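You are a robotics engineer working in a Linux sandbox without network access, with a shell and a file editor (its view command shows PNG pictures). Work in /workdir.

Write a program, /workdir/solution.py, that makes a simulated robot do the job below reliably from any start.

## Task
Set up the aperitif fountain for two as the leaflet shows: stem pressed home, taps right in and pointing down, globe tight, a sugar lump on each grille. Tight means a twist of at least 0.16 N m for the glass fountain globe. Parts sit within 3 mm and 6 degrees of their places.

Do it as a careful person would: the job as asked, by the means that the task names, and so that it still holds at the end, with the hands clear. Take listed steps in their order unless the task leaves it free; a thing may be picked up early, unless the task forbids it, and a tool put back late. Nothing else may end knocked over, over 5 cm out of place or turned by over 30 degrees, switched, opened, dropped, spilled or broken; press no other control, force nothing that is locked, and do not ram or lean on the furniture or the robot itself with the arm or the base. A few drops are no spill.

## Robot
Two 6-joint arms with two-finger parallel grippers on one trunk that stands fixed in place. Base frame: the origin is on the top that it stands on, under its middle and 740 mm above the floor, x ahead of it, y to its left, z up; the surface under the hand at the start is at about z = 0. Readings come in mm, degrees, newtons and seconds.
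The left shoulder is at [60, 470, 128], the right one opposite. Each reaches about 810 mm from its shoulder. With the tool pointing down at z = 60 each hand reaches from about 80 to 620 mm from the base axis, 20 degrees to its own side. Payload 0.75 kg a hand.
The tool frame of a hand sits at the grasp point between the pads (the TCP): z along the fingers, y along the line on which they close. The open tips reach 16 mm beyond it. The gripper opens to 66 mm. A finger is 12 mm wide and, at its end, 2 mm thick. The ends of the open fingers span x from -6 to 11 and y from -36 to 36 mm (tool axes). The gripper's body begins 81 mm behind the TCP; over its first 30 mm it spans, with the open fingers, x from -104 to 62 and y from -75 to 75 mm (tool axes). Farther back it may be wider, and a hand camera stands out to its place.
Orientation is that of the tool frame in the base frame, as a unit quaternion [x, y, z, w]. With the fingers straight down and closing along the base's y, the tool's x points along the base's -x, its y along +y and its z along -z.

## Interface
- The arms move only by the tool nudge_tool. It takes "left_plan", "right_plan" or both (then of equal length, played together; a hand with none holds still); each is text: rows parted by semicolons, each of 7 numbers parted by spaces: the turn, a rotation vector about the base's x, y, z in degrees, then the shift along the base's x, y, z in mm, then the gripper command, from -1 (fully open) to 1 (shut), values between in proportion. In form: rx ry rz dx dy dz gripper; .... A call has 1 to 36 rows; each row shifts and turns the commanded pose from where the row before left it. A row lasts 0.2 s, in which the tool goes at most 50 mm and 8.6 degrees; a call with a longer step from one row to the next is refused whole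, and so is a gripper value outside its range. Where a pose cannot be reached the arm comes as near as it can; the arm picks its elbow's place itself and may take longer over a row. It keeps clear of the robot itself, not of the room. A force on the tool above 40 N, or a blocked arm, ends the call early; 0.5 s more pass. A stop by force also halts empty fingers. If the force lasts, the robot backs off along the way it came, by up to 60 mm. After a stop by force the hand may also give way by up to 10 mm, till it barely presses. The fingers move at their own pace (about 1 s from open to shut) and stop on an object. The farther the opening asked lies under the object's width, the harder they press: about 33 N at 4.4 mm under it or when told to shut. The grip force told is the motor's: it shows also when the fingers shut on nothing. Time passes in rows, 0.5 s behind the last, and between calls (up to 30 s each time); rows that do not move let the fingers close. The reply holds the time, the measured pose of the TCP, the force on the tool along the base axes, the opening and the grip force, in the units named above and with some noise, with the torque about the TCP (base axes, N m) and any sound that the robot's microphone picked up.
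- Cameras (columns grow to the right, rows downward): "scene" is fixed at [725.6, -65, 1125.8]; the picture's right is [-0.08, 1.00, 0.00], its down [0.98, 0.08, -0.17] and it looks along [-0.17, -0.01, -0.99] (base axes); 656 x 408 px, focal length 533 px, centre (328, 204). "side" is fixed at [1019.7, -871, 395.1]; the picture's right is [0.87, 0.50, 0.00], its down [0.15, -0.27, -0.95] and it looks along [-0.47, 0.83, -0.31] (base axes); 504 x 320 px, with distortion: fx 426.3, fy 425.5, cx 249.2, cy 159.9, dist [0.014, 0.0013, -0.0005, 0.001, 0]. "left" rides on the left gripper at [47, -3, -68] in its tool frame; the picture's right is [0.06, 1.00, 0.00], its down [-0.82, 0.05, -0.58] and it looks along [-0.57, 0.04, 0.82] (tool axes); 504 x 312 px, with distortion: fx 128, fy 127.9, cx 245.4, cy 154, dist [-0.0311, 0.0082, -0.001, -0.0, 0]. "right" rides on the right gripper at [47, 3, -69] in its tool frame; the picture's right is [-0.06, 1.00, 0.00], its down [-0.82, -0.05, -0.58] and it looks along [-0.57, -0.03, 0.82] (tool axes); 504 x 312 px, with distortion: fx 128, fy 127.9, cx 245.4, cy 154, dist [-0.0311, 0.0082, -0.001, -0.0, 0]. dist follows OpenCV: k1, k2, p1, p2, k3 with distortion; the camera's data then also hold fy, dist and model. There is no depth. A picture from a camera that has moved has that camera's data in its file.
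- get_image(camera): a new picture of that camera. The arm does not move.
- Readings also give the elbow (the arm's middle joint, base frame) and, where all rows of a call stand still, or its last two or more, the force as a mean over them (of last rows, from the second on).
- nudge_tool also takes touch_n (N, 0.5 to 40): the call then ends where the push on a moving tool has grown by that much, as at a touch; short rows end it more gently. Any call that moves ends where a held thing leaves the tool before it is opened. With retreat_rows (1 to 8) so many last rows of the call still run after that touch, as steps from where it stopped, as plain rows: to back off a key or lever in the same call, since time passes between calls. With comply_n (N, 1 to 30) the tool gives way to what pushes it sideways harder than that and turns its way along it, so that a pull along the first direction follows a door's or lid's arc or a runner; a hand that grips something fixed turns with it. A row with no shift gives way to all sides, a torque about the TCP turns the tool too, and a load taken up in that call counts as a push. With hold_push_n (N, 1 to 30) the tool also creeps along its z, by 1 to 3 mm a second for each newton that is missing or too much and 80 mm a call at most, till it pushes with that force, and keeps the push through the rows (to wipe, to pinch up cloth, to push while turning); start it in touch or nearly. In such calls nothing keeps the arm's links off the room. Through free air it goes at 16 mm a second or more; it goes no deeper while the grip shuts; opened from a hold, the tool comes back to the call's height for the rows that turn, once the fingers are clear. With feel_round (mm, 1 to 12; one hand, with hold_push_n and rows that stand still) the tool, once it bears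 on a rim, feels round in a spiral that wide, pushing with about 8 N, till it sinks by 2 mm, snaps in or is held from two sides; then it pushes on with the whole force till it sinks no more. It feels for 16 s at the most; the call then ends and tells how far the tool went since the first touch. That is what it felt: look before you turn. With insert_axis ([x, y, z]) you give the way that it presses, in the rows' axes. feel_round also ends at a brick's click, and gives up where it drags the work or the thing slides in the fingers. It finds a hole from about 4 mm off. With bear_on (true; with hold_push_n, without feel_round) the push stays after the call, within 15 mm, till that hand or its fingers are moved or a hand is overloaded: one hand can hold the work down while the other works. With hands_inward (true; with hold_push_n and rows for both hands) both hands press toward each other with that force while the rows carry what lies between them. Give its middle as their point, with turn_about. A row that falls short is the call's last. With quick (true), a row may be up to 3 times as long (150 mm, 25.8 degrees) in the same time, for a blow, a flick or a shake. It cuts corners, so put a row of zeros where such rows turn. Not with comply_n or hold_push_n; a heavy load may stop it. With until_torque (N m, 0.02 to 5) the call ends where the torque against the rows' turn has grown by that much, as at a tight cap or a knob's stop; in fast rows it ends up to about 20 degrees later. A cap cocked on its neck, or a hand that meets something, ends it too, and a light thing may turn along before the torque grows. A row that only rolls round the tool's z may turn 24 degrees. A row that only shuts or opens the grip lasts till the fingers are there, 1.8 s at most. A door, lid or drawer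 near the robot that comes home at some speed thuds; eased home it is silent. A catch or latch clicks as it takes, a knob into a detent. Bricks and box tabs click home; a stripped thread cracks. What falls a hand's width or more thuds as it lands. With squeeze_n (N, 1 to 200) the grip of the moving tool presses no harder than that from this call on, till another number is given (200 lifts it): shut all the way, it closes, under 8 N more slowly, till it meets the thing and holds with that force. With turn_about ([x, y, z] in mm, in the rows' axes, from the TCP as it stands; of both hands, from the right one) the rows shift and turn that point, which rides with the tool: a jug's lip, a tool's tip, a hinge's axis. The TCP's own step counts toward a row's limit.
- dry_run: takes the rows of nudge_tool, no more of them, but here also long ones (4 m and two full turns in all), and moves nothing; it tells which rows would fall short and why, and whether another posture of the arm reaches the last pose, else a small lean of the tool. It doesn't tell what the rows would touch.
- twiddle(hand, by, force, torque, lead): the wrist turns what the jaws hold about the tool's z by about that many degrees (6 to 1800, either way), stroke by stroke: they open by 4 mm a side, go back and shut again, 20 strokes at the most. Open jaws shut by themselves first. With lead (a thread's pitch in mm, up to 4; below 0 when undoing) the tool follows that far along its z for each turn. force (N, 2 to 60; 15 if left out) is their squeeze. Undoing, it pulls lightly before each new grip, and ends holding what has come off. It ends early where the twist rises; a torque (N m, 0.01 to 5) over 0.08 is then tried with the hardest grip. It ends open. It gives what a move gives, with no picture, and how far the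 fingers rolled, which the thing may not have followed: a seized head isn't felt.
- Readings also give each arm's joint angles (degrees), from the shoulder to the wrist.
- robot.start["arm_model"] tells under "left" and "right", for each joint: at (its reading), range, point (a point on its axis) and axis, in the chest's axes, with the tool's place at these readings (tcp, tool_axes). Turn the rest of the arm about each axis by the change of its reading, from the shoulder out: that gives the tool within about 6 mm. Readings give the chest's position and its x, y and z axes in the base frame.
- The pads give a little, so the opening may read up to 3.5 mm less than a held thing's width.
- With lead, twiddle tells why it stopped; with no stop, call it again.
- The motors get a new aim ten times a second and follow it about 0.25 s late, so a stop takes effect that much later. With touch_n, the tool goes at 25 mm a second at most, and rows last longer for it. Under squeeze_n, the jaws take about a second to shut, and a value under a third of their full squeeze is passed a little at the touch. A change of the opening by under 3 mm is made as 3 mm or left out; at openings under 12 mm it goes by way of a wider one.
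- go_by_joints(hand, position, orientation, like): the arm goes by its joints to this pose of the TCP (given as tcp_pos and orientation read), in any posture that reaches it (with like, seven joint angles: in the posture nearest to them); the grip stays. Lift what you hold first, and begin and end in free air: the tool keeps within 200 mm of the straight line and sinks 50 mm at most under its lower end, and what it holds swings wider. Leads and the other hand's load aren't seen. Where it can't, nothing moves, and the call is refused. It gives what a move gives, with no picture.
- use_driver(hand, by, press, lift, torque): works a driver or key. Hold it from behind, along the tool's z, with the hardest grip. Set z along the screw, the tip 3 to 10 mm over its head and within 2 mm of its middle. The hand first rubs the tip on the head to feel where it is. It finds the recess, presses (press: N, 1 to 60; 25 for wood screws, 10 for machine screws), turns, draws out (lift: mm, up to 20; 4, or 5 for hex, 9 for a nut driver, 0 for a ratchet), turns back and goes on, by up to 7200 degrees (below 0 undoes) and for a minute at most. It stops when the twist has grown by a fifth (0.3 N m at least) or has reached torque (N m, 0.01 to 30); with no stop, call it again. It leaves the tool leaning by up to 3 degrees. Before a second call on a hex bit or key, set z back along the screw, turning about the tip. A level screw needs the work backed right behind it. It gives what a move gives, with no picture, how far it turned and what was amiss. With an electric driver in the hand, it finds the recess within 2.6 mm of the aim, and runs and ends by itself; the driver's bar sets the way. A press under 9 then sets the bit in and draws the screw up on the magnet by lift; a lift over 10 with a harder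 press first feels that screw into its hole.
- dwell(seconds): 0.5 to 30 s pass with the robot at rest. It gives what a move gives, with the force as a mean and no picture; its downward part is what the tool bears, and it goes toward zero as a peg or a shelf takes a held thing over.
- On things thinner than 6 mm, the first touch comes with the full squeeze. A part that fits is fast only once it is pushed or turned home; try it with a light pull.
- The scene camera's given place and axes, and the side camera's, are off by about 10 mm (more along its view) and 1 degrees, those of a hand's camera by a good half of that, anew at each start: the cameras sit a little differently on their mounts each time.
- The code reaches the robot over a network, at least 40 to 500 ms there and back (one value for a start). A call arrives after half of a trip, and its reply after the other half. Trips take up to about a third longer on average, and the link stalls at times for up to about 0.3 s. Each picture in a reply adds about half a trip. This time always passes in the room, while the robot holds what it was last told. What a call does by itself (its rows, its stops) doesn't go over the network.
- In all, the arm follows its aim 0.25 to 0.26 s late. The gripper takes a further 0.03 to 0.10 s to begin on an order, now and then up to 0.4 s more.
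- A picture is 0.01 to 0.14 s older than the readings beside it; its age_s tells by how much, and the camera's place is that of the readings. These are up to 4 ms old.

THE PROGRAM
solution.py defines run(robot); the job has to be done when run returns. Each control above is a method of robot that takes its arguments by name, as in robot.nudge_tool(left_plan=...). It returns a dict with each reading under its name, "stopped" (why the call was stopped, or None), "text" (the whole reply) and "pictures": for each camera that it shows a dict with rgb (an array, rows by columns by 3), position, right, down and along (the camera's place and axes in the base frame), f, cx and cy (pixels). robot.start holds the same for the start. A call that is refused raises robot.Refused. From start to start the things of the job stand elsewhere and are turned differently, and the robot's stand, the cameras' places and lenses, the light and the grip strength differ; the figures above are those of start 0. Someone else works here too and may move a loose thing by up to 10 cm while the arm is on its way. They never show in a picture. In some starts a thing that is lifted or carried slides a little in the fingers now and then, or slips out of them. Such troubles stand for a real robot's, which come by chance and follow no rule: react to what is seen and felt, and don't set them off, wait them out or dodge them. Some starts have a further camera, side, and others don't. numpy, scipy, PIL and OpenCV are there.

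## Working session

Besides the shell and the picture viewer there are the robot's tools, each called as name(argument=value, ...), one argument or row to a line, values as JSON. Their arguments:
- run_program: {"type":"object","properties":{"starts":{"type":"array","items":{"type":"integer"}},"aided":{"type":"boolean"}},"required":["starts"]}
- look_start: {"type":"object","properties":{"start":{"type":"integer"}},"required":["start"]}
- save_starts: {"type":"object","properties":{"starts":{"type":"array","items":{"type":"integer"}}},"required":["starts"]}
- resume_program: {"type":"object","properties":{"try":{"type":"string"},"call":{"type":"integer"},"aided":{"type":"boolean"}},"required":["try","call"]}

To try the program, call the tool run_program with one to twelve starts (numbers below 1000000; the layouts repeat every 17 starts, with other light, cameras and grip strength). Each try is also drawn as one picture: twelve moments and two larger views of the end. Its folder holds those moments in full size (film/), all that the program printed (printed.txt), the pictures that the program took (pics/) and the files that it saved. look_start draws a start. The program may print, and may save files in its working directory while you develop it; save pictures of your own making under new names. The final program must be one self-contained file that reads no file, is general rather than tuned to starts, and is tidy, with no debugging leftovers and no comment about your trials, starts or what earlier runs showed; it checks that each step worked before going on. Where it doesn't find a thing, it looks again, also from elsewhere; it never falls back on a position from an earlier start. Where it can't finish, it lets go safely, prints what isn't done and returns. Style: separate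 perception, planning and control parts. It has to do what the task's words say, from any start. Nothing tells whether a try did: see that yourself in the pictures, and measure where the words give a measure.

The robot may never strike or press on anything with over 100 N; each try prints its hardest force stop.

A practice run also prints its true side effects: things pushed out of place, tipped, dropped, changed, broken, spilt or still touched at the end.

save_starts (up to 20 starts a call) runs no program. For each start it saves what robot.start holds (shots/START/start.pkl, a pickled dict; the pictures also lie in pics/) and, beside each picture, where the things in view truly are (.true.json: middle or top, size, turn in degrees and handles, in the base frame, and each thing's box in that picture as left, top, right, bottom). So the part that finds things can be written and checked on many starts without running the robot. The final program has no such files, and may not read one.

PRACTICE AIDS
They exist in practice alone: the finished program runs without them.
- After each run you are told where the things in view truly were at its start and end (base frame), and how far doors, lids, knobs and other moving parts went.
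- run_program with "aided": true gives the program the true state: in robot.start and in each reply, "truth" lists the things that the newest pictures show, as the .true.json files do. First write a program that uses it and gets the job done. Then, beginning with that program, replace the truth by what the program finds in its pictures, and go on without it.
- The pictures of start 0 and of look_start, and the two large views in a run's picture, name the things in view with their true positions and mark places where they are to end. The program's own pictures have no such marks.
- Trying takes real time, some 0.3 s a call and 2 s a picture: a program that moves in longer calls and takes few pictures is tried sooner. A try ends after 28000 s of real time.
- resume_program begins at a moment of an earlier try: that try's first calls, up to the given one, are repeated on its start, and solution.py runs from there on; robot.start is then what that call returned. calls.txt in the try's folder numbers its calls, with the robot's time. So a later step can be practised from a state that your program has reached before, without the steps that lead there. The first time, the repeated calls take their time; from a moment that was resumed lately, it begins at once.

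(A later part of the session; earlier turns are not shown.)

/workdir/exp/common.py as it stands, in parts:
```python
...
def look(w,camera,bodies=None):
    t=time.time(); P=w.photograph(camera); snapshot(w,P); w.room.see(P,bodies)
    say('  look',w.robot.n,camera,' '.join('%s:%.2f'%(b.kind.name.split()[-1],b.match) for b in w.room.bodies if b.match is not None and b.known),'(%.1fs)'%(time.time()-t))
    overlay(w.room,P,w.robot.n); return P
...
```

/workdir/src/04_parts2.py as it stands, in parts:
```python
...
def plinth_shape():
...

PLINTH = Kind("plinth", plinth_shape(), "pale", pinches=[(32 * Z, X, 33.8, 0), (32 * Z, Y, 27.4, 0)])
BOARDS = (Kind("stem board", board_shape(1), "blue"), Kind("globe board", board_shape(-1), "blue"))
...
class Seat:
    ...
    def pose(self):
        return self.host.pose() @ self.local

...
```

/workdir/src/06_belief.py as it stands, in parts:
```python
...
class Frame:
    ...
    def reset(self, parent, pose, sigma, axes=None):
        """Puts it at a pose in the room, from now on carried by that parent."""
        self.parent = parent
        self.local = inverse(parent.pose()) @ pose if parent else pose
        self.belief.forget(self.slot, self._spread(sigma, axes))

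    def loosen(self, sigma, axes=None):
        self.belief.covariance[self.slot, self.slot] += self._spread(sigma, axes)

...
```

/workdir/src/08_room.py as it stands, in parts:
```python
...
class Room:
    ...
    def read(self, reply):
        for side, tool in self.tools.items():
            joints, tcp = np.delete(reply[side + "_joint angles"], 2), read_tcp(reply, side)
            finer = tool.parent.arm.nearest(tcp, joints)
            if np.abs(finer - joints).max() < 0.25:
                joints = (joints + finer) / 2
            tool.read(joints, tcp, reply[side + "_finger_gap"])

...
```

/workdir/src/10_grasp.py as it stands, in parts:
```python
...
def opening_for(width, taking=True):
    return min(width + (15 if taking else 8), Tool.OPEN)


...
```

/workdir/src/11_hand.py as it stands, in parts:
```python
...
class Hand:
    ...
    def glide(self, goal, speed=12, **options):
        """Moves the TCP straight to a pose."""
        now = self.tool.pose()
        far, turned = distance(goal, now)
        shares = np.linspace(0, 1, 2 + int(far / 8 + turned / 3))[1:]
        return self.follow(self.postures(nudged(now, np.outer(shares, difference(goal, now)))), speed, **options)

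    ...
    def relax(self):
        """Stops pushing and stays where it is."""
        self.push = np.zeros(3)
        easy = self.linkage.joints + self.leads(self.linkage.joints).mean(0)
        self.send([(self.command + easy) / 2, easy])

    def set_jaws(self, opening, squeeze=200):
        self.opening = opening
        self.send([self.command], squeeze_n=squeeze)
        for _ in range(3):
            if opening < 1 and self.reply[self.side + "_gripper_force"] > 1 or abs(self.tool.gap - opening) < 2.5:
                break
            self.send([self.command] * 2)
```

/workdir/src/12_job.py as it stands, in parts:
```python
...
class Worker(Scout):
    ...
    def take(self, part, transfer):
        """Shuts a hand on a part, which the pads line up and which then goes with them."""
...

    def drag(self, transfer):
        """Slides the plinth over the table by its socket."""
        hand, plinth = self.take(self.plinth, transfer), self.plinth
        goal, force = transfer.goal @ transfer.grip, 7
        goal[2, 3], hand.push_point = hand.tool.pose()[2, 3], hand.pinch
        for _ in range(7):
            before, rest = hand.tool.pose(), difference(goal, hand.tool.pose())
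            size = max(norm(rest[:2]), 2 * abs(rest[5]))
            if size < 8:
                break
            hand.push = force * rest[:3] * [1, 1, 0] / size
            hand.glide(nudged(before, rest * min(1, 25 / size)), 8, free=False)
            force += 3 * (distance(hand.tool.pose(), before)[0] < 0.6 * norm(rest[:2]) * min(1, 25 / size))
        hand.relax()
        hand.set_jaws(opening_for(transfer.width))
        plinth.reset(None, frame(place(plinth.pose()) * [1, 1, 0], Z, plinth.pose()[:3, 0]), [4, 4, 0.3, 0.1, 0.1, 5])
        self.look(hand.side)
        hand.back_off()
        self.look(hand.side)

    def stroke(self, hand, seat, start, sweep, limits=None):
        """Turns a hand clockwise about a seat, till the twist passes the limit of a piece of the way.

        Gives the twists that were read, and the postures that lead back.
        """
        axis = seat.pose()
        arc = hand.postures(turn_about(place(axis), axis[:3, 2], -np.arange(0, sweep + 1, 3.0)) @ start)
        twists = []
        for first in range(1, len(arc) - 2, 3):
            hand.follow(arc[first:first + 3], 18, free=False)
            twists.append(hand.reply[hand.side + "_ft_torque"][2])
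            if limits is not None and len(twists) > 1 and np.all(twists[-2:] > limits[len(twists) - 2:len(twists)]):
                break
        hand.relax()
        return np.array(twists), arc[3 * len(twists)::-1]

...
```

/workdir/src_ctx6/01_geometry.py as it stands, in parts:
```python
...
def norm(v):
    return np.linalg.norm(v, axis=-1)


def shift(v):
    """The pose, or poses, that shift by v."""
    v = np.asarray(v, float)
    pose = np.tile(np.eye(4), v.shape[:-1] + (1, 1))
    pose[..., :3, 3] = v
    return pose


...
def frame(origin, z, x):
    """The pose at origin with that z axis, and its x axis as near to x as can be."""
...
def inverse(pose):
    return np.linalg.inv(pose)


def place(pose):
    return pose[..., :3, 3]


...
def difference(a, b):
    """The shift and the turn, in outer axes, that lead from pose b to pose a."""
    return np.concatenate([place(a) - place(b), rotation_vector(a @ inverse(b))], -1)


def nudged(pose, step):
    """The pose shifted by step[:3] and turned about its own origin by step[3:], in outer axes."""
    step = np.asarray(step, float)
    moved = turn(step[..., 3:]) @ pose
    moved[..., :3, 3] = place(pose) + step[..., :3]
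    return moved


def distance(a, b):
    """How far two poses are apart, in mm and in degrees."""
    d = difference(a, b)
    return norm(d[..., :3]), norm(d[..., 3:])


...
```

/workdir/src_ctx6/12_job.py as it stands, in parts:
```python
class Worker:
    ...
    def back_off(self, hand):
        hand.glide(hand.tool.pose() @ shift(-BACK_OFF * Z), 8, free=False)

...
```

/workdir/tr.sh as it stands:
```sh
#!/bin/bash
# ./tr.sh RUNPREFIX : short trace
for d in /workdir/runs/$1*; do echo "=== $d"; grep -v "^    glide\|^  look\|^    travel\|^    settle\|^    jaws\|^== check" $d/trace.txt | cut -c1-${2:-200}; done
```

run_program(
  starts=[0,1,7,12],
  aided=true,
)

```text
start 0: the program ran to its end; ended at 64 s after 24 calls; force stops 0; side effects: none; picture: runs/022_start0/film.png
truly, at the start (base frame, mm): marble fountain plinth middle [503.0, -35.0, 19.0], turned 3.0 degrees; aperitif glass middle [577.0, -513.0, 45.0], turned -8.0 degrees; sugar grille middle [628.0, -313.0, 16.0], turned 164.0 degrees; sugar lump middle [620.0, -410.0, 14.0], turned 123.0 degrees; brass fountain tap middle [546.0, -332.0, 28.0], turned -100.0 degrees; black tap key middle [440.0, -380.0, 23.0], turned -89.0 degrees; aperitif glass middle [520.0, 124.0, 49.0], turned 52.0 degrees; sugar grille middle [648.0, 263.0, 16.0], turned 133.0 degrees; sugar lump middle [616.0, 410.0, 10.0], turned 39.0 degrees; brass fountain tap middle [561.0, 256.0, 18.0], turned 51.0 degrees; black tap key middle [432.0, 319.0, 23.0], turned 96.0 degrees; fountain stem middle [456.0, 272.0, 23.0], turned 65.0 degrees; glass fountain globe middle [331.0, -225.0, 43.0], turned -145.0 degrees; aperitif fountain leaflet middle [185.0, 53.0, 133.0], turned 85.0 degrees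; board with fountain globe middle [520.0, -335.0, 15.0], turned 80.0 degrees; board with fountain stem middle [519.0, 253.0, 15.0], turned 88.0 degrees
truly, at the end (base frame, mm): marble fountain plinth middle [500.0, -36.0, 19.0], turned -4.0 degrees; aperitif glass middle [577.0, -513.0, 45.0], turned -8.0 degrees; sugar grille middle [628.0, -313.0, 16.0], turned 164.0 degrees; sugar lump middle [620.0, -410.0, 14.0], turned 123.0 degrees; brass fountain tap middle [546.0, -332.0, 28.0], turned -100.0 degrees; black tap key middle [440.0, -380.0, 23.0], turned -89.0 degrees; aperitif glass middle [520.0, 124.0, 49.0], turned 52.0 degrees; sugar grille middle [648.0, 263.0, 16.0], turned 133.0 degrees; sugar lump middle [616.0, 410.0, 10.0], turned 39.0 degrees; brass fountain tap middle [561.0, 256.0, 18.0], turned 51.0 degrees; black tap key middle [432.0, 319.0, 23.0], turned 96.0 degrees; fountain stem middle [456.0, 272.0, 23.0], turned 65.0 degrees; glass fountain globe middle [331.0, -225.0, 43.0], turned -145.0 degrees; striped t-shirt middle [326.0, -626.0, 31.0], its own corners (two of the hem, then the upper outer ends) [[292.0, -598.0, 2.0], [350.0, -609.0, 1.0], [412.0, -594.0, 1.0], [278.0, -663.0, 1.0]], the middle of its top edge [391.0, -645.0, 19.0], 20% lying open; board with fountain globe middle [520.0, -335.0, 15.0], turned 80.0 degrees; board with fountain stem middle [519.0, 253.0, 15.0], turned 88.0 degrees

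start 1: the program ran to its end; ended at 57 s after 23 calls; force stops 0; side effects: none; picture: runs/022_start1/film.png
truly, at the start (base frame, mm): marble fountain plinth middle [471.0, -81.0, 19.0], turned -163.0 degrees; aperitif glass middle [643.0, -234.0, 49.0], turned 56.0 degrees; sugar grille middle [654.0, -476.0, 16.0], turned 126.0 degrees; sugar lump middle [573.0, -494.0, 14.0], turned 40.0 degrees; brass fountain tap middle [545.0, -421.0, 18.0], turned -175.0 degrees; black tap key middle [409.0, -442.0, 23.0], turned -176.0 degrees; aperitif glass middle [662.0, 139.0, 46.0], turned -93.0 degrees; sugar grille middle [595.0, 298.0, 16.0], turned 170.0 degrees; sugar lump middle [633.0, 357.0, 14.0], turned -133.0 degrees; brass fountain tap middle [524.0, 248.0, 18.0], turned 93.0 degrees; black tap key middle [587.0, 366.0, 23.0], turned -85.0 degrees; fountain stem middle [402.0, 153.0, 20.0], turned -179.0 degrees; glass fountain globe middle [468.0, -272.0, 60.0], turned 168.0 degrees; aperitif fountain leaflet middle [184.0, -23.0, 133.0], turned 96.0 degrees; board with fountain stem middle [524.0, 253.0, 15.0], turned 82.0 degrees; board with fountain globe middle [526.0, -360.0, 15.0], turned 91.0 degrees
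truly, at the end (base frame, mm): marble fountain plinth middle [460.0, -82.0, 19.0], turned -168.0 degrees; aperitif glass middle [643.0, -234.0, 49.0], turned 56.0 degrees; sugar grille middle [654.0, -476.0, 16.0], turned 126.0 degrees; sugar lump middle [573.0, -494.0, 14.0], turned 40.0 degrees; brass fountain tap middle [545.0, -421.0, 18.0], turned -175.0 degrees; black tap key middle [409.0, -442.0, 23.0], turned -176.0 degrees; aperitif glass middle [662.0, 139.0, 46.0], turned -93.0 degrees; sugar grille middle [595.0, 298.0, 16.0], turned 170.0 degrees; sugar lump middle [633.0, 357.0, 14.0], turned -133.0 degrees; brass fountain tap middle [524.0, 248.0, 18.0], turned 93.0 degrees; black tap key middle [587.0, 366.0, 23.0], turned -85.0 degrees; fountain stem middle [402.0, 153.0, 20.0], turned -179.0 degrees; glass fountain globe middle [468.0, -272.0, 60.0], turned 168.0 degrees; striped t-shirt middle [326.0, -626.0, 31.0], its own corners (two of the hem, then the upper outer ends) [[292.0, -598.0, 2.0], [350.0, -609.0, 1.0], [412.0, -594.0, 1.0], [278.0, -663.0, 1.0]], the middle of its top edge [391.0, -645.0, 19.0], 20% lying open; board with fountain globe middle [526.0, -360.0, 15.0], turned 91.0 degrees; board with fountain stem middle [524.0, 253.0, 15.0], turned 82.0 degrees

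start 7: the program ran to its end; ended at 26 s after 8 calls; force stops 0; side effects: none; picture: runs/022_start7/film.png
truly, at the start (base frame, mm): marble fountain plinth middle [489.0, 93.0, 19.0], turned 166.0 degrees; aperitif glass middle [632.0, -49.0, 45.0], turned 103.0 degrees; sugar grille middle [582.0, -254.0, 16.0], turned -72.0 degrees; sugar lump middle [569.0, -330.0, 14.0], turned 57.0 degrees; brass fountain tap middle [495.0, -188.0, 18.0], turned 58.0 degrees; black tap key middle [488.0, -64.0, 23.0], turned 143.0 degrees; aperitif glass middle [539.0, 284.0, 49.0], turned -87.0 degrees; sugar grille middle [644.0, 374.0, 14.0], turned 132.0 degrees; sugar lump middle [623.0, 510.0, 14.0], turned 14.0 degrees; brass fountain tap middle [514.0, 450.0, 18.0], turned -174.0 degrees; black tap key middle [520.0, 350.0, 23.0], turned -20.0 degrees; fountain stem middle [437.0, 326.0, 23.0], turned 75.0 degrees; glass fountain globe middle [280.0, -157.0, 47.0], turned -109.0 degrees; aperitif fountain leaflet middle [192.0, 162.0, 133.0], turned 80.0 degrees; board with fountain globe middle [506.0, -204.0, 15.0], turned 86.0 degrees; board with fountain stem middle [504.0, 410.0, 15.0], turned 86.0 degrees
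truly, at the end (base frame, mm): marble fountain plinth middle [489.0, 93.0, 19.0], turned 166.0 degrees; aperitif glass middle [632.0, -49.0, 45.0], turned 103.0 degrees; sugar grille middle [582.0, -254.0, 16.0], turned -72.0 degrees; sugar lump middle [569.0, -330.0, 14.0], turned 57.0 degrees; brass fountain tap middle [495.0, -188.0, 18.0], turned 58.0 degrees; black tap key middle [488.0, -64.0, 23.0], turned 143.0 degrees; aperitif glass middle [539.0, 284.0, 49.0], turned -87.0 degrees; sugar grille middle [644.0, 374.0, 14.0], turned 132.0 degrees; sugar lump middle [623.0, 510.0, 14.0], turned 14.0 degrees; brass fountain tap middle [514.0, 450.0, 18.0], turned -174.0 degrees; black tap key middle [520.0, 350.0, 23.0], turned -20.0 degrees; fountain stem middle [437.0, 326.0, 23.0], turned 75.0 degrees; glass fountain globe middle [280.0, -157.0, 47.0], turned -109.0 degrees; striped t-shirt middle [326.0, -476.0, 31.0], its own corners (two of the hem, then the upper outer ends) [[292.0, -448.0, 2.0], [350.0, -459.0, 1.0], [412.0, -444.0, 1.0], [278.0, -513.0, 1.0]], the middle of its top edge [391.0, -495.0, 19.0], 20% lying open; board with fountain stem middle [504.0, 410.0, 15.0], turned 86.0 degrees; aperitif fountain leaflet middle [192.0, 162.0, 133.0], turned 80.0 degrees

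start 12: the program ran to its end; ended at 57 s after 23 calls; force stops 0; side effects: none; picture: runs/022_start12/film.png
truly, at the start (base frame, mm): marble fountain plinth middle [499.0, -32.0, 19.0], turned -175.0 degrees; aperitif glass middle [627.0, -194.0, 49.0], turned -14.0 degrees; sugar grille middle [623.0, -322.0, 16.0], turned 89.0 degrees; sugar lump middle [639.0, -411.0, 14.0], turned -80.0 degrees; brass fountain tap middle [517.0, -240.0, 18.0], turned -11.0 degrees; black tap key middle [458.0, -419.0, 23.0], turned 175.0 degrees; aperitif glass middle [465.0, 358.0, 49.0], turned -2.0 degrees; sugar grille middle [655.0, 286.0, 16.0], turned 174.0 degrees; sugar lump middle [626.0, 367.0, 14.0], turned 86.0 degrees; brass fountain tap middle [530.0, 172.0, 17.0], turned 63.0 degrees; black tap key middle [604.0, 455.0, 15.0], turned -119.0 degrees; fountain stem middle [409.0, 263.0, 20.0], turned 140.0 degrees; glass fountain globe middle [356.0, -319.0, 52.0], turned -6.0 degrees; aperitif fountain leaflet middle [177.0, 62.0, 133.0], turned 85.0 degrees; board with fountain globe middle [528.0, -321.0, 15.0], turned 89.0 degrees; board with fountain stem middle [526.0, 288.0, 15.0], turned 86.0 degrees
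truly, at the end (base frame, mm): marble fountain plinth middle [490.0, -29.0, 19.0], turned 176.0 degrees; aperitif glass middle [627.0, -194.0, 49.0], turned -14.0 degrees; sugar grille middle [623.0, -322.0, 16.0], turned 89.0 degrees; sugar lump middle [639.0, -411.0, 14.0], turned -80.0 degrees; brass fountain tap middle [517.0, -240.0, 18.0], turned -11.0 degrees; black tap key middle [458.0, -419.0, 23.0], turned 175.0 degrees; aperitif glass middle [465.0, 358.0, 49.0], turned -2.0 degrees; sugar grille middle [655.0, 286.0, 16.0], turned 174.0 degrees; sugar lump middle [626.0, 367.0, 14.0], turned 86.0 degrees; brass fountain tap middle [530.0, 172.0, 17.0], turned 63.0 degrees; black tap key middle [604.0, 455.0, 15.0], turned -119.0 degrees; fountain stem middle [409.0, 263.0, 20.0], turned 140.0 degrees; glass fountain globe middle [356.0, -319.0, 52.0], turned -6.0 degrees; striped t-shirt middle [326.0, -576.0, 31.0], its own corners (two of the hem, then the upper outer ends) [[292.0, -548.0, 2.0], [350.0, -559.0, 1.0], [412.0, -544.0, 1.0], [278.0, -613.0, 1.0]], the middle of its top edge [391.0, -595.0, 19.0], 20% lying open; board with fountain globe middle [528.0, -321.0, 15.0], turned 89.0 degrees; board with fountain stem middle [526.0, 288.0, 15.0], turned 86.0 degrees
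```

```bash
cd /workdir; ./tr.sh 022 170; grep look runs/022_start0/trace.txt
```

```text
=== /workdir/runs/022_start0
survey plinth True [503.0, -35.0, 19.0] 3.00 0 est [493.51 -38.1   19.09] 2.55 0.01
survey leaflet True n o   t r u t h
survey grille True [628.0, -313.0, 16.0] 164.00 0 est [ 614.73 -318.26   11.95] -2.50 4.43
survey grille True [648.0, 263.0, 16.0] 133.00 0 est [640.89 259.08  17.81] 56.37 10.99
survey stem True [456.0, 272.0, 23.0] 65.00 92 est [450.2  269.2   21.58] 65.06 91.99
survey globe True [331.0, -225.0, 43.0] -145.00 55 est [ 319.95 -225.78   40.12] -0.10 54.85
survey tap True [546.0, -332.0, 28.0] -100.00 1 est [ 532.44 -335.27   28.1 ] -99.33 13.55
survey tap True [561.0, 256.0, 18.0] 51.00 15 est [553.35 251.75  20.66] 49.93 14.82
survey glass True [577.0, -513.0, 45.0] -8.00 14 est [ 562.64 -515.75   41.69] 100.36 13.78
survey glass True [520.0, 124.0, 49.0] 52.00 0 est [506.87 124.71  56.53] 135.29 15.18
survey sugar lump True [620.0, -410.0, 14.0] 123.00 0 est [ 607.4  -413.69   11.28] 120.51 9.27
survey sugar lump True [616.0, 410.0, 10.0] 39.00 16 est [612.24 404.7   14.22] 32.41 10.09
survey key True [440.0, -380.0, 23.0] -89.00 0 est [ 428.59 -380.73   26.03] 94.77 2.80
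survey key True [432.0, 319.0, 23.0] 96.00 0 est [423.29 317.53  20.77] 93.40 8.75
drag right 0.02 [  0.   0. -16.]
dragged [-2.07 -0.36 -9.28] [500.0, -36.0, 19.0] -4.00 0 est [495.6  -37.68  18.73] -4.16 0.20
END ['stem', 'glass', 'glass', 'grille', 'grille', 'lump', 'lump', 'tap', 'tap', 'key', 'key', 'globe'] calls 24 real 72 cpu 24
=== /workdir/runs/022_start1
survey plinth True [471.0, -81.0, 19.0] -163.00 0 est [462.04 -73.26  19.08] -162.74 0.02
survey leaflet True n o   t r u t h
survey grille True [595.0, 298.0, 16.0] 170.00 0 est [585.34 310.27  13.49] -12.85 3.25
survey grille True [654.0, -476.0, 16.0] 126.00 0 est [ 645.09 -467.17   23.57] -140.87 9.09
survey stem True [402.0, 153.0, 20.0] -179.00 89 est [393.14 161.52  27.18] -178.71 88.11
survey globe True [468.0, -272.0, 60.0] 168.00 0 est [ 461.85 -266.1    56.51] 1.03 1.66
survey tap True [524.0, 248.0, 18.0] 93.00 15 est [511.96 258.19  16.16] 93.22 18.24
survey tap True [545.0, -421.0, 18.0] -175.00 15 est [ 541.28 -410.11   33.66] -175.13 10.31
survey glass True [643.0, -234.0, 49.0] 56.00 0 est [ 634.37 -229.14   51.79] -3.65 4.37
survey glass True [662.0, 139.0, 46.0] -93.00 15 est [654.13 143.1   54.24] 178.27 17.91
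survey sugar lump True [633.0, 357.0, 14.0] -133.00 0 est [625.41 367.15  17.18] 47.31 16.46
survey sugar lump True [573.0, -494.0, 14.0] 40.00 0 est [ 565.71 -484.53   17.14] 38.99 12.69
survey key True [409.0, -442.0, 23.0] -176.00 0 est [ 402.32 -434.33   25.05] 5.26 4.12
survey key True [587.0, 366.0, 23.0] -85.00 0 est [578.72 375.66  20.14] 92.40 1.88
drag right 0.14 [-10.   0.  -8.]
dragged [ 0.62  1.66 -2.11] [460.0, -82.0, 19.0] -168.00 0 est [451.42 -74.9   18.86] -168.64 0.02
END ['stem', 'glass', 'glass', 'grille', 'grille', 'lump', 'lump', 'tap', 'tap', 'key', 'key', 'globe'] calls 23 real 69 cpu 25
=== /workdir/runs/022_start12
survey plinth True [499.0, -32.0, 19.0] -175.00 0 est [505.77 -30.39  19.01] -174.42 0.01
survey leaflet True n o   t r u t h
survey grille True [655.0, 286.0, 16.0] 174.00 0 est [659.41 286.4   29.43] -174.24 10.80
survey grille True [623.0, -322.0, 16.0] 89.00 0 est [ 630.37 -321.42   13.08] 7.90 1.11
survey stem True [409.0, 263.0, 20.0] 140.00 89 est [413.25 262.11  23.31] 140.48 89.09
survey globe True [356.0, -319.0, 52.0] -6.00 0 est [ 360.97 -319.8    47.15] 1.70 0.62
survey tap True [517.0, -240.0, 18.0] -11.00 15 est [ 524.02 -239.16   15.51] -10.81 13.41
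survey tap True [530.0, 172.0, 17.0] 63.00 90 est [533.36 172.03  21.3 ] 65.08 80.28
survey glass True [627.0, -194.0, 49.0] -14.00 0 est [ 629.42 -194.5    56.22] -130.83 13.40
survey glass True [465.0, 358.0, 49.0] -2.00 0 est [462.65 375.59  61.27] -134.50 17.69
survey sugar lump True [626.0, 367.0, 14.0] 86.00 0 est [627.85 368.6   10.89] 86.91 6.81
survey sugar lump True [639.0, -411.0, 14.0] -80.00 0 est [ 647.66 -409.32   10.85] 96.62 10.50
survey key True [458.0, -419.0, 23.0] 175.00 0 est [ 467.18 -418.48   20.59] -2.75 6.01
survey key True [604.0, 455.0, 15.0] -119.00 0 est [605.94 456.08  17.5 ] 59.26 5.13
drag left 0.10 [-10.   0. -16.]
dragged [-0.83 -0.82 -6.46] [490.0, -29.0, 19.0] 176.00 0 est [496.6  -29.53  19.76] 176.04 0.13
END ['stem', 'glass', 'glass', 'grille', 'grille', 'lump', 'lump', 'tap', 'tap', 'key', 'key', 'globe'] calls 23 real 67 cpu 23
=== /workdir/runs/022_start7
survey plinth True [489.0, 93.0, 19.0] 166.00 0 est [480.85  95.73  19.02] 166.07 0.01
survey leaflet True [192.0, 162.0, 133.0] 80.00 0 est [180.49 167.06 131.41] -10.17 0.00
survey grille True [582.0, -254.0, 16.0] -72.00 0 est [ 572.64 -250.04   24.29] 140.09 10.13
survey grille True [644.0, 374.0, 14.0] 132.00 19 est [637.58 377.82  10.67] 78.75 15.72
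survey stem True [437.0, 326.0, 23.0] 75.00 92 est [430.62 330.24  21.49] 74.58 91.40
survey globe True [280.0, -157.0, 47.0] -109.00 103 est [ 271.2  -152.21   43.94] -177.40 102.39
survey tap True [514.0, 450.0, 18.0] -174.00 15 est [507.42 451.31  20.57] -173.94 14.64
survey tap True [495.0, -188.0, 18.0] 58.00 15 est [ 488.35 -183.42   26.97] 56.69 14.86
survey glass True [632.0, -49.0, 45.0] 103.00 15 est [624.02 -45.21  54.6 ] 135.15 24.31
survey glass True [539.0, 284.0, 49.0] -87.00 0 est [531.23 290.29  62.7 ] 137.31 15.84
survey sugar lump True [623.0, 510.0, 14.0] 14.00 0 est [616.28 512.82  10.83] 13.99 1.21
survey sugar lump True [569.0, -330.0, 14.0] 57.00 0 est [ 558.81 -327.09   10.87] 56.99 4.85
survey key True [520.0, 350.0, 23.0] -20.00 0 est [511.   353.16  20.66] 155.54 11.28
survey key True [488.0, -64.0, 23.0] 143.00 0 est [477.91 -61.68  20.45] 135.59 9.53
END ['stem', 'glass', 'glass', 'grille', 'grille', 'lump', 'lump', 'tap', 'tap', 'key', 'key', 'globe'] calls 8 real 50 cpu 22
  look 6 left board:0.52 board:0.68 plinth:0.56 (1.7s)
  look 7 right board:0.67 board:0.51 plinth:0.49 (0.8s)
  look 9 right plinth:0.64 (1.2s)
  look 11 right plinth:0.51 stem:0.54 (1.1s)
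  look 20 right plinth:0.49 stem:0.61 glass:0.70 (1.0s)
  look 22 right board:0.66 plinth:0.49 stem:0.65 glass:0.12 (1.0s)
  look 24 scene board:0.79 board:0.83 plinth:0.40 grille:0.84 grille:0.87 stem:0.64 globe:0.65 tap:0.62 tap:0.60 glass:0.48 glass:0.39 (1.1s)
```

```bash
cd /workdir && python3 - <<'E'
p='src/12_job.py'; s=open(p).read()
a=s.index('    def drag(self, transfer):'); b=s.index('    def stroke(self')
s=s[:a]+'''    def drag(self, transfer):
        """Slides the plinth over the table by its socket, in which it may turn a little."""
        hand, plinth, force = self.take(self.plinth, transfer), self.plinth, 7
        hand.push_point = hand.pinch
        for _ in range(7):
            before, rest = plinth.pose(), difference(transfer.goal, plinth.pose()) * [1, 1, 0, 0, 0, 1]
            size = max(norm(rest[:2]), 2 * abs(rest[5]))
            if size < 7:
                break
            step = rest * min(1, 25 / size)
            hand.push = force * rest[:3] / size
            hand.glide(nudged(before, step) @ inverse(plinth.local), 8, free=False)
            plinth.loosen([1, 1, 1, 1, 1, 3], plinth.pose() @ shift(32 * Z))
            self.look(hand.side)
            force += 3 * (distance(plinth.pose(), before)[0] < 0.6 * norm(step[:2]))
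        hand.relax()
        hand.set_jaws(opening_for(transfer.width))
        plinth.reset(None, frame(place(plinth.pose()) * [1, 1, 0], Z, plinth.pose()[:3, 0]), [4, 4, 0.3, 0.1, 0.1, 4])
        self.look(hand.side)
        hand.back_off()
        self.look(hand.side)

'''+s[b:]
open(p,'w').write(s)
p='src/04_parts2.py'; s=open(p).read()
s=s.replace('''plinth_shape(), "pale", pinches''','''plinth_shape(), "pale", 0.33, pinches''')
open(p,'w').write(s)
E
./build.sh exp/common.py
```

```text
2552 solution.py
```

run_program(
  starts=[0,1,12,2],
  aided=true,
)

```text
start 0: the program ran to its end; ended at 3408 s after 1072 calls; force stops 1, the hardest at 40 N; side effects: none; picture: runs/023_start0/film.png
truly, at the start (base frame, mm): marble fountain plinth middle [503.0, -35.0, 19.0], turned 3.0 degrees; aperitif glass middle [577.0, -513.0, 45.0], turned -8.0 degrees; sugar grille middle [628.0, -313.0, 16.0], turned 164.0 degrees; sugar lump middle [620.0, -410.0, 14.0], turned 123.0 degrees; brass fountain tap middle [546.0, -332.0, 28.0], turned -100.0 degrees; black tap key middle [440.0, -380.0, 23.0], turned -89.0 degrees; aperitif glass middle [520.0, 124.0, 49.0], turned 52.0 degrees; sugar grille middle [648.0, 263.0, 16.0], turned 133.0 degrees; sugar lump middle [616.0, 410.0, 10.0], turned 39.0 degrees; brass fountain tap middle [561.0, 256.0, 18.0], turned 51.0 degrees; black tap key middle [432.0, 319.0, 23.0], turned 96.0 degrees; fountain stem middle [456.0, 272.0, 23.0], turned 65.0 degrees; glass fountain globe middle [331.0, -225.0, 43.0], turned -145.0 degrees; aperitif fountain leaflet middle [185.0, 53.0, 133.0], turned 85.0 degrees; board with fountain globe middle [520.0, -335.0, 15.0], turned 80.0 degrees; board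 with fountain stem middle [519.0, 253.0, 15.0], turned 88.0 degrees
truly, at the end (base frame, mm): marble fountain plinth middle [485.0, -39.0, 19.0], turned -5.0 degrees; aperitif glass middle [561.0, -50.0, 49.0], turned -4.0 degrees; sugar grille middle [628.0, -313.0, 16.0], turned 164.0 degrees; sugar lump middle [620.0, -410.0, 14.0], turned 123.0 degrees; brass fountain tap middle [547.0, -332.0, 28.0], turned -100.0 degrees; black tap key middle [440.0, -380.0, 23.0], turned -89.0 degrees; aperitif glass middle [520.0, 124.0, 49.0], turned 52.0 degrees; sugar grille middle [648.0, 263.0, 16.0], turned 133.0 degrees; sugar lump middle [616.0, 410.0, 10.0], turned 39.0 degrees; brass fountain tap middle [561.0, 256.0, 18.0], turned 51.0 degrees; black tap key middle [432.0, 319.0, 23.0], turned 96.0 degrees; fountain stem middle [485.0, -39.0, 104.0], turned -5.0 degrees; glass fountain globe middle [293.0, -55.0, 45.0], turned -53.0 degrees; striped t-shirt middle [329.0, -628.0, 29.0], its own corners (two of the hem, then the upper outer ends) [[292.0, -598.0, 2.0], [350.0, -609.0, 1.0], [412.0, -594.0, 1.0], [278.0, -663.0, 1.0]], the middle of its top edge [382.0, -657.0, 13.0], 21% lying open; board with fountain globe middle [521.0, -335.0, 15.0], turned 80.0 degrees; board with fountain stem middle [519.0, 253.0, 15.0], turned 88.0 degrees
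Trouble: the glass does not go in.
Trouble: the right arm met something on its way.
Trouble: the glass does not sit right.
Trouble: a glass is nowhere to be seen.
Trouble: a glass is nowhere to be seen.
Trouble: a glass is nowhere to be seen.
Trouble: a glass is nowhere to be seen.
Trouble: a glass is nowhere to be seen.
Trouble: a glass is nowhere to be seen.
Trouble: a glass is nowhere to be seen.
Trouble: a glass is nowhere to be seen.
Trouble: a glass is nowhere to be seen.
Trouble: a glass is nowhere to be seen.
Trouble: a glass is nowhere to be seen.

start 1: the program ran to its end; ended at 1214 s after 488 calls; force stops 0; side effects: none; picture: runs/023_start1/film.png
truly, at the start (base frame, mm): marble fountain plinth middle [471.0, -81.0, 19.0], turned -163.0 degrees; aperitif glass middle [643.0, -234.0, 49.0], turned 56.0 degrees; sugar grille middle [654.0, -476.0, 16.0], turned 126.0 degrees; sugar lump middle [573.0, -494.0, 14.0], turned 40.0 degrees; brass fountain tap middle [545.0, -421.0, 18.0], turned -175.0 degrees; black tap key middle [409.0, -442.0, 23.0], turned -176.0 degrees; aperitif glass middle [662.0, 139.0, 46.0], turned -93.0 degrees; sugar grille middle [595.0, 298.0, 16.0], turned 170.0 degrees; sugar lump middle [633.0, 357.0, 14.0], turned -133.0 degrees; brass fountain tap middle [524.0, 248.0, 18.0], turned 93.0 degrees; black tap key middle [587.0, 366.0, 23.0], turned -85.0 degrees; fountain stem middle [402.0, 153.0, 20.0], turned -179.0 degrees; glass fountain globe middle [468.0, -272.0, 60.0], turned 168.0 degrees; aperitif fountain leaflet middle [184.0, -23.0, 133.0], turned 96.0 degrees; board with fountain stem middle [524.0, 253.0, 15.0], turned 82.0 degrees; board with fountain globe middle [526.0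, -360.0, 15.0], turned 91.0 degrees
truly, at the end (base frame, mm): marble fountain plinth middle [471.0, -81.0, 19.0], turned -163.0 degrees; aperitif glass middle [404.0, -100.0, 61.0], turned 9.0 degrees; sugar grille middle [538.0, -61.0, 103.0], turned 180.0 degrees; sugar lump middle [403.0, -101.0, 110.0], turned -164.0 degrees; brass fountain tap middle [545.0, -421.0, 18.0], turned -175.0 degrees; black tap key middle [409.0, -442.0, 23.0], turned -176.0 degrees; aperitif glass middle [538.0, -61.0, 61.0], turned -166.0 degrees; sugar grille middle [403.0, -100.0, 103.0], turned -139.0 degrees; sugar lump middle [537.0, -58.0, 110.0], turned 17.0 degrees; brass fountain tap middle [524.0, 248.0, 18.0], turned 93.0 degrees; black tap key middle [587.0, 366.0, 23.0], turned -85.0 degrees; fountain stem middle [471.0, -81.0, 104.0], turned 17.0 degrees; glass fountain globe middle [468.0, -272.0, 60.0], turned 168.0 degrees; striped t-shirt middle [327.0, -627.0, 30.0], its own corners (two of the hem, then the upper outer ends) [[292.0, -598.0, 2.0], [350.0, -609.0, 1.0], [412.0, -594.0, 1.0], [278.0, -663.0, 1.0]], the middle of its top edge [389.0, -650.0, 15.0], 20% lying open; board with fountain globe middle [526.0, -360.0, 15.0], turned 91.0 degrees; board with fountain stem middle [524.0, 253.0, 15.0], turned 82.0 degrees
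Trouble: a glass is nowhere to be seen.
Trouble: the glass is not where it was.
Trouble: the fingers did not get hold of the glass as planned.
Trouble: the grille is not where it was.
Trouble: the sugar lump does not sit right.
Trouble: the sugar lump does not sit right.
Trouble: no hand can get at the sugar lump.
Trouble: no hand can get at the sugar lump.
Trouble: no hand can get at the sugar lump.
Trouble: no hand can get at the sugar lump.
Trouble: no hand can get at the sugar lump.
Trouble: no hand can get at the sugar lump.
Trouble: no hand can get at the sugar lump.
Trouble: no hand can get at the sugar lump.

start 12: the program ran to its end; ended at 2566 s after 882 calls; force stops 0; side effects: none; picture: runs/023_start12/film.png
truly, at the start (base frame, mm): marble fountain plinth middle [499.0, -32.0, 19.0], turned -175.0 degrees; aperitif glass middle [627.0, -194.0, 49.0], turned -14.0 degrees; sugar grille middle [623.0, -322.0, 16.0], turned 89.0 degrees; sugar lump middle [639.0, -411.0, 14.0], turned -80.0 degrees; brass fountain tap middle [517.0, -240.0, 18.0], turned -11.0 degrees; black tap key middle [458.0, -419.0, 23.0], turned 175.0 degrees; aperitif glass middle [465.0, 358.0, 49.0], turned -2.0 degrees; sugar grille middle [655.0, 286.0, 16.0], turned 174.0 degrees; sugar lump middle [626.0, 367.0, 14.0], turned 86.0 degrees; brass fountain tap middle [530.0, 172.0, 17.0], turned 63.0 degrees; black tap key middle [604.0, 455.0, 15.0], turned -119.0 degrees; fountain stem middle [409.0, 263.0, 20.0], turned 140.0 degrees; glass fountain globe middle [356.0, -319.0, 52.0], turned -6.0 degrees; aperitif fountain leaflet middle [177.0, 62.0, 133.0], turned 85.0 degrees; board with fountain globe middle [528.0, -321.0, 15.0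], turned 89.0 degrees; board with fountain stem middle [526.0, 288.0, 15.0], turned 86.0 degrees
truly, at the end (base frame, mm): marble fountain plinth middle [489.0, -28.0, 19.0], turned 172.0 degrees; aperitif glass middle [559.0, -38.0, 61.0], turned 84.0 degrees; sugar grille middle [623.0, -322.0, 16.0], turned 89.0 degrees; sugar lump middle [639.0, -411.0, 14.0], turned -80.0 degrees; brass fountain tap middle [517.0, -240.0, 18.0], turned -11.0 degrees; black tap key middle [458.0, -419.0, 23.0], turned 175.0 degrees; aperitif glass middle [420.0, -17.0, 61.0], turned -40.0 degrees; sugar grille middle [421.0, -17.0, 103.0], turned 157.0 degrees; sugar lump middle [626.0, 367.0, 14.0], turned 86.0 degrees; brass fountain tap middle [530.0, 172.0, 17.0], turned 63.0 degrees; black tap key middle [604.0, 455.0, 15.0], turned -119.0 degrees; fountain stem middle [489.0, -28.0, 104.0], turned -8.0 degrees; glass fountain globe middle [356.0, -319.0, 52.0], turned -6.0 degrees; striped t-shirt middle [326.0, -576.0, 31.0], its own corners (two of the hem, then the upper outer ends) [[292.0, -548.0, 2.0], [350.0, -559.0, 1.0], [412.0, -544.0, 1.0], [278.0, -613.0, 1.0]], the middle of its top edge [391.0, -595.0, 19.0], 20% lying open; board with fountain globe middle [528.0, -321.0, 15.0], turned 89.0 degrees; board with fountain stem middle [526.0, 288.0, 15.0], turned 86.0 degrees
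Trouble: a glass is nowhere to be seen.
Trouble: a glass is nowhere to be seen.
Trouble: a glass is nowhere to be seen.
Trouble: a glass is nowhere to be seen.
Trouble: a glass is nowhere to be seen.
Trouble: a glass is nowhere to be seen.
Trouble: a glass is nowhere to be seen.
Trouble: a glass is nowhere to be seen.
Trouble: a glass is nowhere to be seen.
Trouble: a glass is nowhere to be seen.
Trouble: the grille is not where it was.
Trouble: the grille is not where it was.
Trouble: the grille is not where it was.
Trouble: no hand can take the grille to its place.

start 2: the program ran to its end; ended at 2599 s after 709 calls; force stops 0; side effects: none; picture: runs/023_start2/film.png
truly, at the start (base frame, mm): marble fountain plinth middle [533.0, -24.0, 19.0], turned -144.0 degrees; aperitif glass middle [542.0, -211.0, 49.0], turned 144.0 degrees; sugar grille middle [641.0, -307.0, 16.0], turned -99.0 degrees; sugar lump middle [580.0, -426.0, 14.0], turned 151.0 degrees; brass fountain tap middle [557.0, -352.0, 18.0], turned 135.0 degrees; black tap key middle [493.0, -433.0, 23.0], turned -171.0 degrees; aperitif glass middle [605.0, 466.0, 46.0], turned -137.0 degrees; sugar grille middle [605.0, 276.0, 16.0], turned 3.0 degrees; sugar lump middle [607.0, 390.0, 14.0], turned 90.0 degrees; brass fountain tap middle [462.0, 368.0, 18.0], turned -58.0 degrees; black tap key middle [660.0, 359.0, 15.0], turned 16.0 degrees; fountain stem middle [361.0, 328.0, 19.0], turned -93.0 degrees; glass fountain globe middle [412.0, -268.0, 60.0], turned 82.0 degrees; aperitif fountain leaflet middle [167.0, -105.0, 133.0], turned 88.0 degrees; board with fountain globe middle [537.0, -311.0, 15.0], turned 90.0 degrees
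truly, at the end (base frame, mm): marble fountain plinth middle [533.0, -24.0, 19.0], turned -144.0 degrees; aperitif glass middle [542.0, -211.0, 49.0], turned 144.0 degrees; sugar grille middle [641.0, -307.0, 16.0], turned -99.0 degrees; sugar lump middle [580.0, -426.0, 14.0], turned 151.0 degrees; brass fountain tap middle [557.0, -352.0, 18.0], turned 135.0 degrees; black tap key middle [493.0, -433.0, 23.0], turned -171.0 degrees; aperitif glass middle [605.0, 466.0, 46.0], turned -137.0 degrees; sugar grille middle [605.0, 276.0, 16.0], turned 3.0 degrees; sugar lump middle [607.0, 390.0, 14.0], turned 90.0 degrees; brass fountain tap middle [462.0, 368.0, 18.0], turned -58.0 degrees; black tap key middle [660.0, 359.0, 15.0], turned 16.0 degrees; fountain stem middle [533.0, -24.0, 104.0], turned 36.0 degrees; glass fountain globe middle [412.0, -268.0, 60.0], turned 82.0 degrees; striped t-shirt middle [326.0, -576.0, 31.0], its own corners (two of the hem, then the upper outer ends) [[292.0, -548.0, 2.0], [350.0, -559.0, 1.0], [412.0, -544.0, 1.0], [278.0, -613.0, 1.0]], the middle of its top edge [390.0, -595.0, 19.0], 20% lying open; board with fountain stem middle [512.0, 305.0, 15.0], turned 90.0 degrees; board with fountain globe middle [537.0, -311.0, 15.0], turned 90.0 degrees
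Trouble: a glass is nowhere to be seen.
Trouble: a glass is nowhere to be seen.
Trouble: a glass is nowhere to be seen.
Trouble: the fingers did not get hold of the glass as planned.
Trouble: a glass is nowhere to be seen.
Trouble: a glass is nowhere to be seen.
Trouble: a glass is nowhere to be seen.
Trouble: the glass is not where it was.
Trouble: a glass is nowhere to be seen.
Trouble: the glass is not where it was.
Trouble: the glass is not where it was.
Trouble: a glass is nowhere to be seen.
Trouble: a glass is nowhere to be seen.
Trouble: the glass is not where it was.
```

```bash
cd /workdir
./tr.sh 023_start1/ 190 | tail -n +16 | head -120
```

```text
grep: /workdir/runs/023_start1/calls.txt/trace.txt: Not a directory
grep: /workdir/runs/023_start1/ck/trace.txt: No such file or directory
grep: /workdir/runs/023_start1/film/trace.txt: No such file or directory
grep: /workdir/runs/023_start1/film.png/trace.txt: Not a directory
grep: /workdir/runs/023_start1/log.pkl/trace.txt: Not a directory
grep: /workdir/runs/023_start1/ov/trace.txt: No such file or directory
grep: /workdir/runs/023_start1/pics/trace.txt: No such file or directory
grep: /workdir/runs/023_start1/printed.txt/trace.txt: Not a directory
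grep: /workdir/runs/023_start1/solution.py/trace.txt: Not a directory
grep: /workdir/runs/023_start1/st/trace.txt: No such file or directory
grep: /workdir/runs/023_start1/trace.txt/trace.txt: Not a directory
```

```bash
cd /workdir && cat > tr.sh <<'E'
#!/bin/bash
# ./tr.sh RUN START [width] : short trace
grep -v "^    glide\|^  look\|^    travel\|^    settle\|^    jaws\|^== check\|^survey" /workdir/runs/$1_start$2/trace.txt | sed 's/  */ /g; s/\.0\([],]\)/\1/g; s/\.00 / /g' | cut -c1-${3:-170}
E
./tr.sh 023 1 | head -110; du -sh runs; df -h /workdir | tail -1
```

```text
 fit 11 stem True 0.61 [402, 153, 20] -179 89 est [391.55 166.39 21.36] -179.27 88.88
 fit 11 tap True 0.44 [524, 248, 18] 93 15 est [513.66 259.24 18.99] 90.50 15.42
choose stem left cost 0.56 width 14.40 tilt 49.95 xup 0.77
lifted 22 stem [ 0. -0.3 0.5 -0.1 0. 0. ] 0.33 [401, 155, 60] -179 89 est [391.06 164.45 60.16] 0.26 88.74
 measured 31 [470, -80, 124] 16 1 est [461.56 -72.68 124.86] -162.98 0.28
 pressed 39 left -6.74 push 3 
inside 39 [ 0.46 -2.23 4.26 -0.74 -0.36 0.02]
 # 45 ['heard: snap']
 pressed 45 left 4.23 push 20 snap
home 45 [ 1.79 -2.98 -0.77 0.11 -0.74 0.09] True
CONFIRMED 50 stem [-0.22 0.25 0.08 -0.03 0.02 -0.14] [471, -81, 104] 17 0 est [462.19 -73.41 104.93] -162.82 0.08 plinth [471, -81, 19] -163 0 est [461.92 -73.11 19.05] -
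 fit 55 glass True 0.49 [643, -234, 49] 56 0 est [ 636.62 -224.97 49.54] 4.65 1.08
 fit 60 glass False None [662, 139, 46] -93 15 est [653.96 148.23 44.31] 167.04 14.05
 fit 64 glass False None [662, 139, 46] -93 15 est [678. 158.95 29.8 ] 131.82 91.59
 fit 70 glass False None [662, 139, 46] -93 15 est [659.23 163.64 42.05] 104.56 29.28
 fit 74 glass False None [662, 139, 46] -93 15 est [700.89 189.06 17.14] -34.44 97.14
 fit 80 glass False None [662, 139, 46] -93 15 est [694.06 514.14 24.51] 119.55 87.30
 fit 84 glass False None [662, 139, 46] -93 15 est [703.42 581.1 26.14] -129.36 90.96
 fit 91 glass False None [643, -234, 49] 56 0 est [ 381.43 -485.82 36.21] -54.46 90.32
 fit 95 glass False None [643, -234, 49] 56 0 est [ 328.36 -503.94 27.71] -179.94 82.91
 fit 102 glass False None [662, 139, 46] -93 15 est [643.76 145.22 57.04] 171.68 13.57
 fit 106 glass False None [662, 139, 46] -93 15 est [718.41 138.76 33.94] -118.40 94.85
 fit 113 glass False None [643, -234, 49] 56 0 est [ 633.79 -672.57 36.53] -134.46 87.32
!!!! Trouble: a glass is nowhere to be seen.
 fit 122 glass True 0.43 [662, 139, 46] -93 15 est [652.84 147.13 47.44] 178.96 15.02
choose glass right cost 0 width 51.70 tilt 40.04 xup -0.64
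lifted 132 glass [-0.7 0.6 0.1 -0.6 -0.6 0.1] 0.43 [643, -233, 89] 56 0 est [ 635.6 -226.8 90.84] -115.35 0.76
 measured 140 [404, -100, 72] 9 0 est [396.51 -95.2 73.61] -163.03 0.31
 pressed 147 left 0.01 push 0 
inside 147 [-0.4 -0.03 1.01 0.18 0.19 -0.09]
 pressed 149 left 5.84 push 1.50 
home 149 [-1.74 -0.35 0.84 0.14 0.38 0.3 ] False
CONFIRMED 158 glass [ 0.51 -0.96 0.85 -0.32 -1.29 -0.11] [404, -100, 61] 9 0 est [396.62 -95.66 61.43] -162.88 1.25 plinth [471, -81, 19] -163 0 est [463.35 -75.66 19.23]
choose glass left cost 0.26 width 51.70 tilt 69.90 xup 0.94
!!!! Trouble: the glass is not where it was.
 fit 170 glass True 0.50 [662, 139, 46] -93 15 est [653.48 147.06 46.59] 177.54 16.21
choose glass left cost 0.28 width 51.70 tilt 69.89 xup 0.94
!!!! Trouble: the fingers did not get hold of the glass as planned.
 fit 186 glass True 0.42 [662, 139, 46] -93 15 est [652.46 146.18 47.41] -179.15 15.93
choose glass left cost 0.26 width 51.70 tilt 69.89 xup 0.94
lifted 199 glass [-0.2 0.2 -0.4 -0.7 0.1 -0. ] 0.35 [661, 140, 86] -94 16 est [650.95 146.82 90.3 ] -90.56 14.98
 measured 209 [537, -62, 72] -166 1 est [528.59 -54.67 70.81] -162.82 0.50
 pressed 217 left -0.37 push 1.50 
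inside 217 [-0.81 -0.34 0.63 0.07 0.14 0. ]
 pressed 219 left 5.64 push 1.50 
home 219 [-1.25 0.58 0.64 0.41 0.16 -0.07] False
CONFIRMED 228 glass [-0.23 0.44 0.67 -0.78 -1.1 0.02] [538, -61, 61] -166 0 est [531.34 -55.59 61.52] -162.90 1.34 plinth [471, -81, 19] -163 0 est [463.22 -75.38 19.23] 
 fit 233 grille True 0.78 [595, 298, 16] 170 0 est [586.74 304.63 17.79] -3.81 0.33
 fit 233 tap True 0.38 [524, 248, 18] 93 15 est [516.54 254.33 18.26] 89.29 15.27
 fit 233 lump True 0.66 [633, 357, 14] -133 0 est [625.19 364.35 17.18] 45.35 5.48
 fit 233 key False 0.29 [587, 366, 23] -85 0 est [577.87 376.6 18.24] 95.93 3.26
 fit 238 grille True 0.46 [654, -476, 16] 126 0 est [ 648.14 -470.84 19.78] -149.53 9.16
 fit 238 lump True 0.89 [573, -494, 14] 40 0 est [ 566.4 -487.78 12.82] 40.04 0.79
choose grille left cost 0.80 width 58.40 tilt 39.95 xup 0.64
lifted 247 grille [-0.4 0.4 0.2 -1.2 -1.5 -0. ] 0.92 [593, 297, 59] 170 0 est [585.38 304.32 59.23] 146.33 1.68
 measured 257 [402, -101, 114] -139 0 est [395.61 -96.55 112.94] -162.66 1.27
 pressed 262 left -2.23 push 1.50 
inside 262 [-0.77 -0.67 -0.23 -0.54 0.08 0.12]
 pressed 264 left 4.47 push 1.50 
home 264 [-1.17 -0.81 -0.53 0.12 0.23 -0.03] False
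CONFIRMED 269 grille [ 0.94 -2.01 -0.12 0.13 -2.2 -1.49] [403, -100, 103] -139 0 est [395.32 -94.39 102.48] -164.18 2.10 plinth [471, -81, 19] -163 0 est [463.44 -75.07 1
choose grille right cost 2.07 width 58.40 tilt 60.13 xup -0.87
!!!! Trouble: the grille is not where it was.
 fit 281 grille True 0.81 [654, -476, 16] 126 0 est [ 648.6 -470.44 15.2 ] 100.88 0.82
 fit 281 lump True 0.91 [573, -494, 14] 40 0 est [ 566.84 -488.22 13.4 ] 39.52 1.39
choose grille right cost 3.36 width 58.40 tilt 60.13 xup -0.87
lifted 292 grille [ 0.1 -0.4 1.9 -0.3 -0.2 -0. ] 0.64 [653, -475, 59] 126 0 est [ 647.62 -469.56 58.88] 146.32 0.90
 measured 301 [535, -58, 115] 177 0 est [527.62 -52.96 115.15] -162.55 0.34
 pressed 308 left -2.66 push 1.50 
inside 308 [-0.52 1.27 -0.66 -0.01 0. 0.04]
 pressed 310 left 4.25 push 1.50 
home 310 [-0.76 0.54 -0.75 -0.85 -0.07 -0.26] False
CONFIRMED 315 grille [ 0.86 0.23 0.37 0.45 -0.34 -1.45] [537, -61, 103] 178 0 est [529.32 -55. 103.22] -164.40 0.39 plinth [471, -81, 19] -163 0 est [463.22 -74.89 19.21]
 fit 321 lump True 0.79 [573, -494, 14] 40 0 est [ 567.48 -488.53 13.74] 40.49 0.35
 fit 321 tap True 0.55 [545, -421, 18] -175 15 est [ 539.5 -416.53 17.27] -174.56 15.68
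 fit 326 lump True 0.61 [633, 357, 14] -133 0 est [626.3 364.12 14.66] 47.36 1.34
 fit 326 key True 0.47 [587, 366, 23] -85 0 est [579.68 374.27 20.6 ] 106.30 8.60
choose lump right cost 1.32 width 18 tilt 0.17 xup -0.00
lifted 337 lump [-0.7 -0.3 0.5 0.2 1.4 0.7] 0.89 [574, -493, 58] 40 0 est [ 567.53 -489.14 57.78] 39.66 2.72
 measured 345 [403, -102, 121] -165 2 est [395.87 -96.59 119.7 ] -163.93 1.17
 pressed 350 left 0.82 push 1.50 
inside 350 [ 0.49 0.24 2.82 0.2 -0.07 -0.07]
 pressed 354 left 2.09 push 0 
home 354 [-0.01 0.12 -2.91 -0.09 0.22 -0.11] False
CONFIRMED 359 lump [ 0.57 0.51 -1.48 -0.34 -0.9 -2.01] [403, -101, 110] -164 0 est [396.53 -97.03 108.9 ] -164.86 0.93 plinth [471, -81, 19] -163 0 est [463.82 -75.44 19.
choose lump None cost inf width None
 slow plan_detour 10s
lifted 372 lump [ 3.7 0.4 -1.5 1.3 6.5 1. ] 0.68 [632, 358, 59] -133 0 est [624.38 365.34 60.75] -133.72 7.32
 pressed 380 left 9.16 push 1.50 
put down 383 [467, 327, 35] 1 8 est [458.75 332.87 17.25] -0.01 0.05
 fit 387 lump True 0.59 [468, 326, 14] 1 0 est [460.26 333.97 14.15] 2.22 1.19
 fit 387 tap True 0.51 [524, 248, 18] 93 15 est [516.32 255.19 18.42] 93.35 15.40
choose lump left cost 2.96 width 27 tilt 49.84 xup -0.76
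lifted 396 lump [ 0.1 -0.3 1. 1.7 -0.1 0.5] 0.68 [467, 326, 59] 1 0 est [458.75 332.58 59.64] -179.28 1.35
 measured 405 [537, -61, 120] 18 1 est [529.54 -56.09 120.1 ] -162.22 0.54
 pressed 409 left -0.07 push 0 
inside 409 [-0.33 -0.79 1.93 -0.18 0.01 0.39]
 pressed 411 left 3.47 push 0 
home 411 [-0.03 0.67 -1.53 0.53 0.16 0.04] False
!!!! Trouble: the sugar lump does not sit right.
lifted 435 lump [-0.4 -0.4 2.7 -3.4 -2.4 0. ] 0.77 [534, -62, 122] 15 0 est [526.93 -56.56 121.05] -165.61 9.72
 measured 444 [538, -61, 120] 18 2 est [530.91 -55.41 120.02] -161.26 2.15
 pressed 452 left -3 push 1.50 
inside 452 [-0.23 -1.67 -1. -0.48 -0.24 0.04]
 pressed 453 left 4.32 push 0 
home 453 [-0.72 -2.12 -0.68 0.05 0.38 -0.19] False
!!!! Trouble: the sugar lump does not sit right.
!!!! Trouble: no hand can get at the sugar lump.
!!!! Trouble: no hand can get at the sugar lump.
!!!! Trouble: no hand can get at the sugar lump.
1.6G	runs
/dev/vda        252G  3.1G   79G   4% /
```

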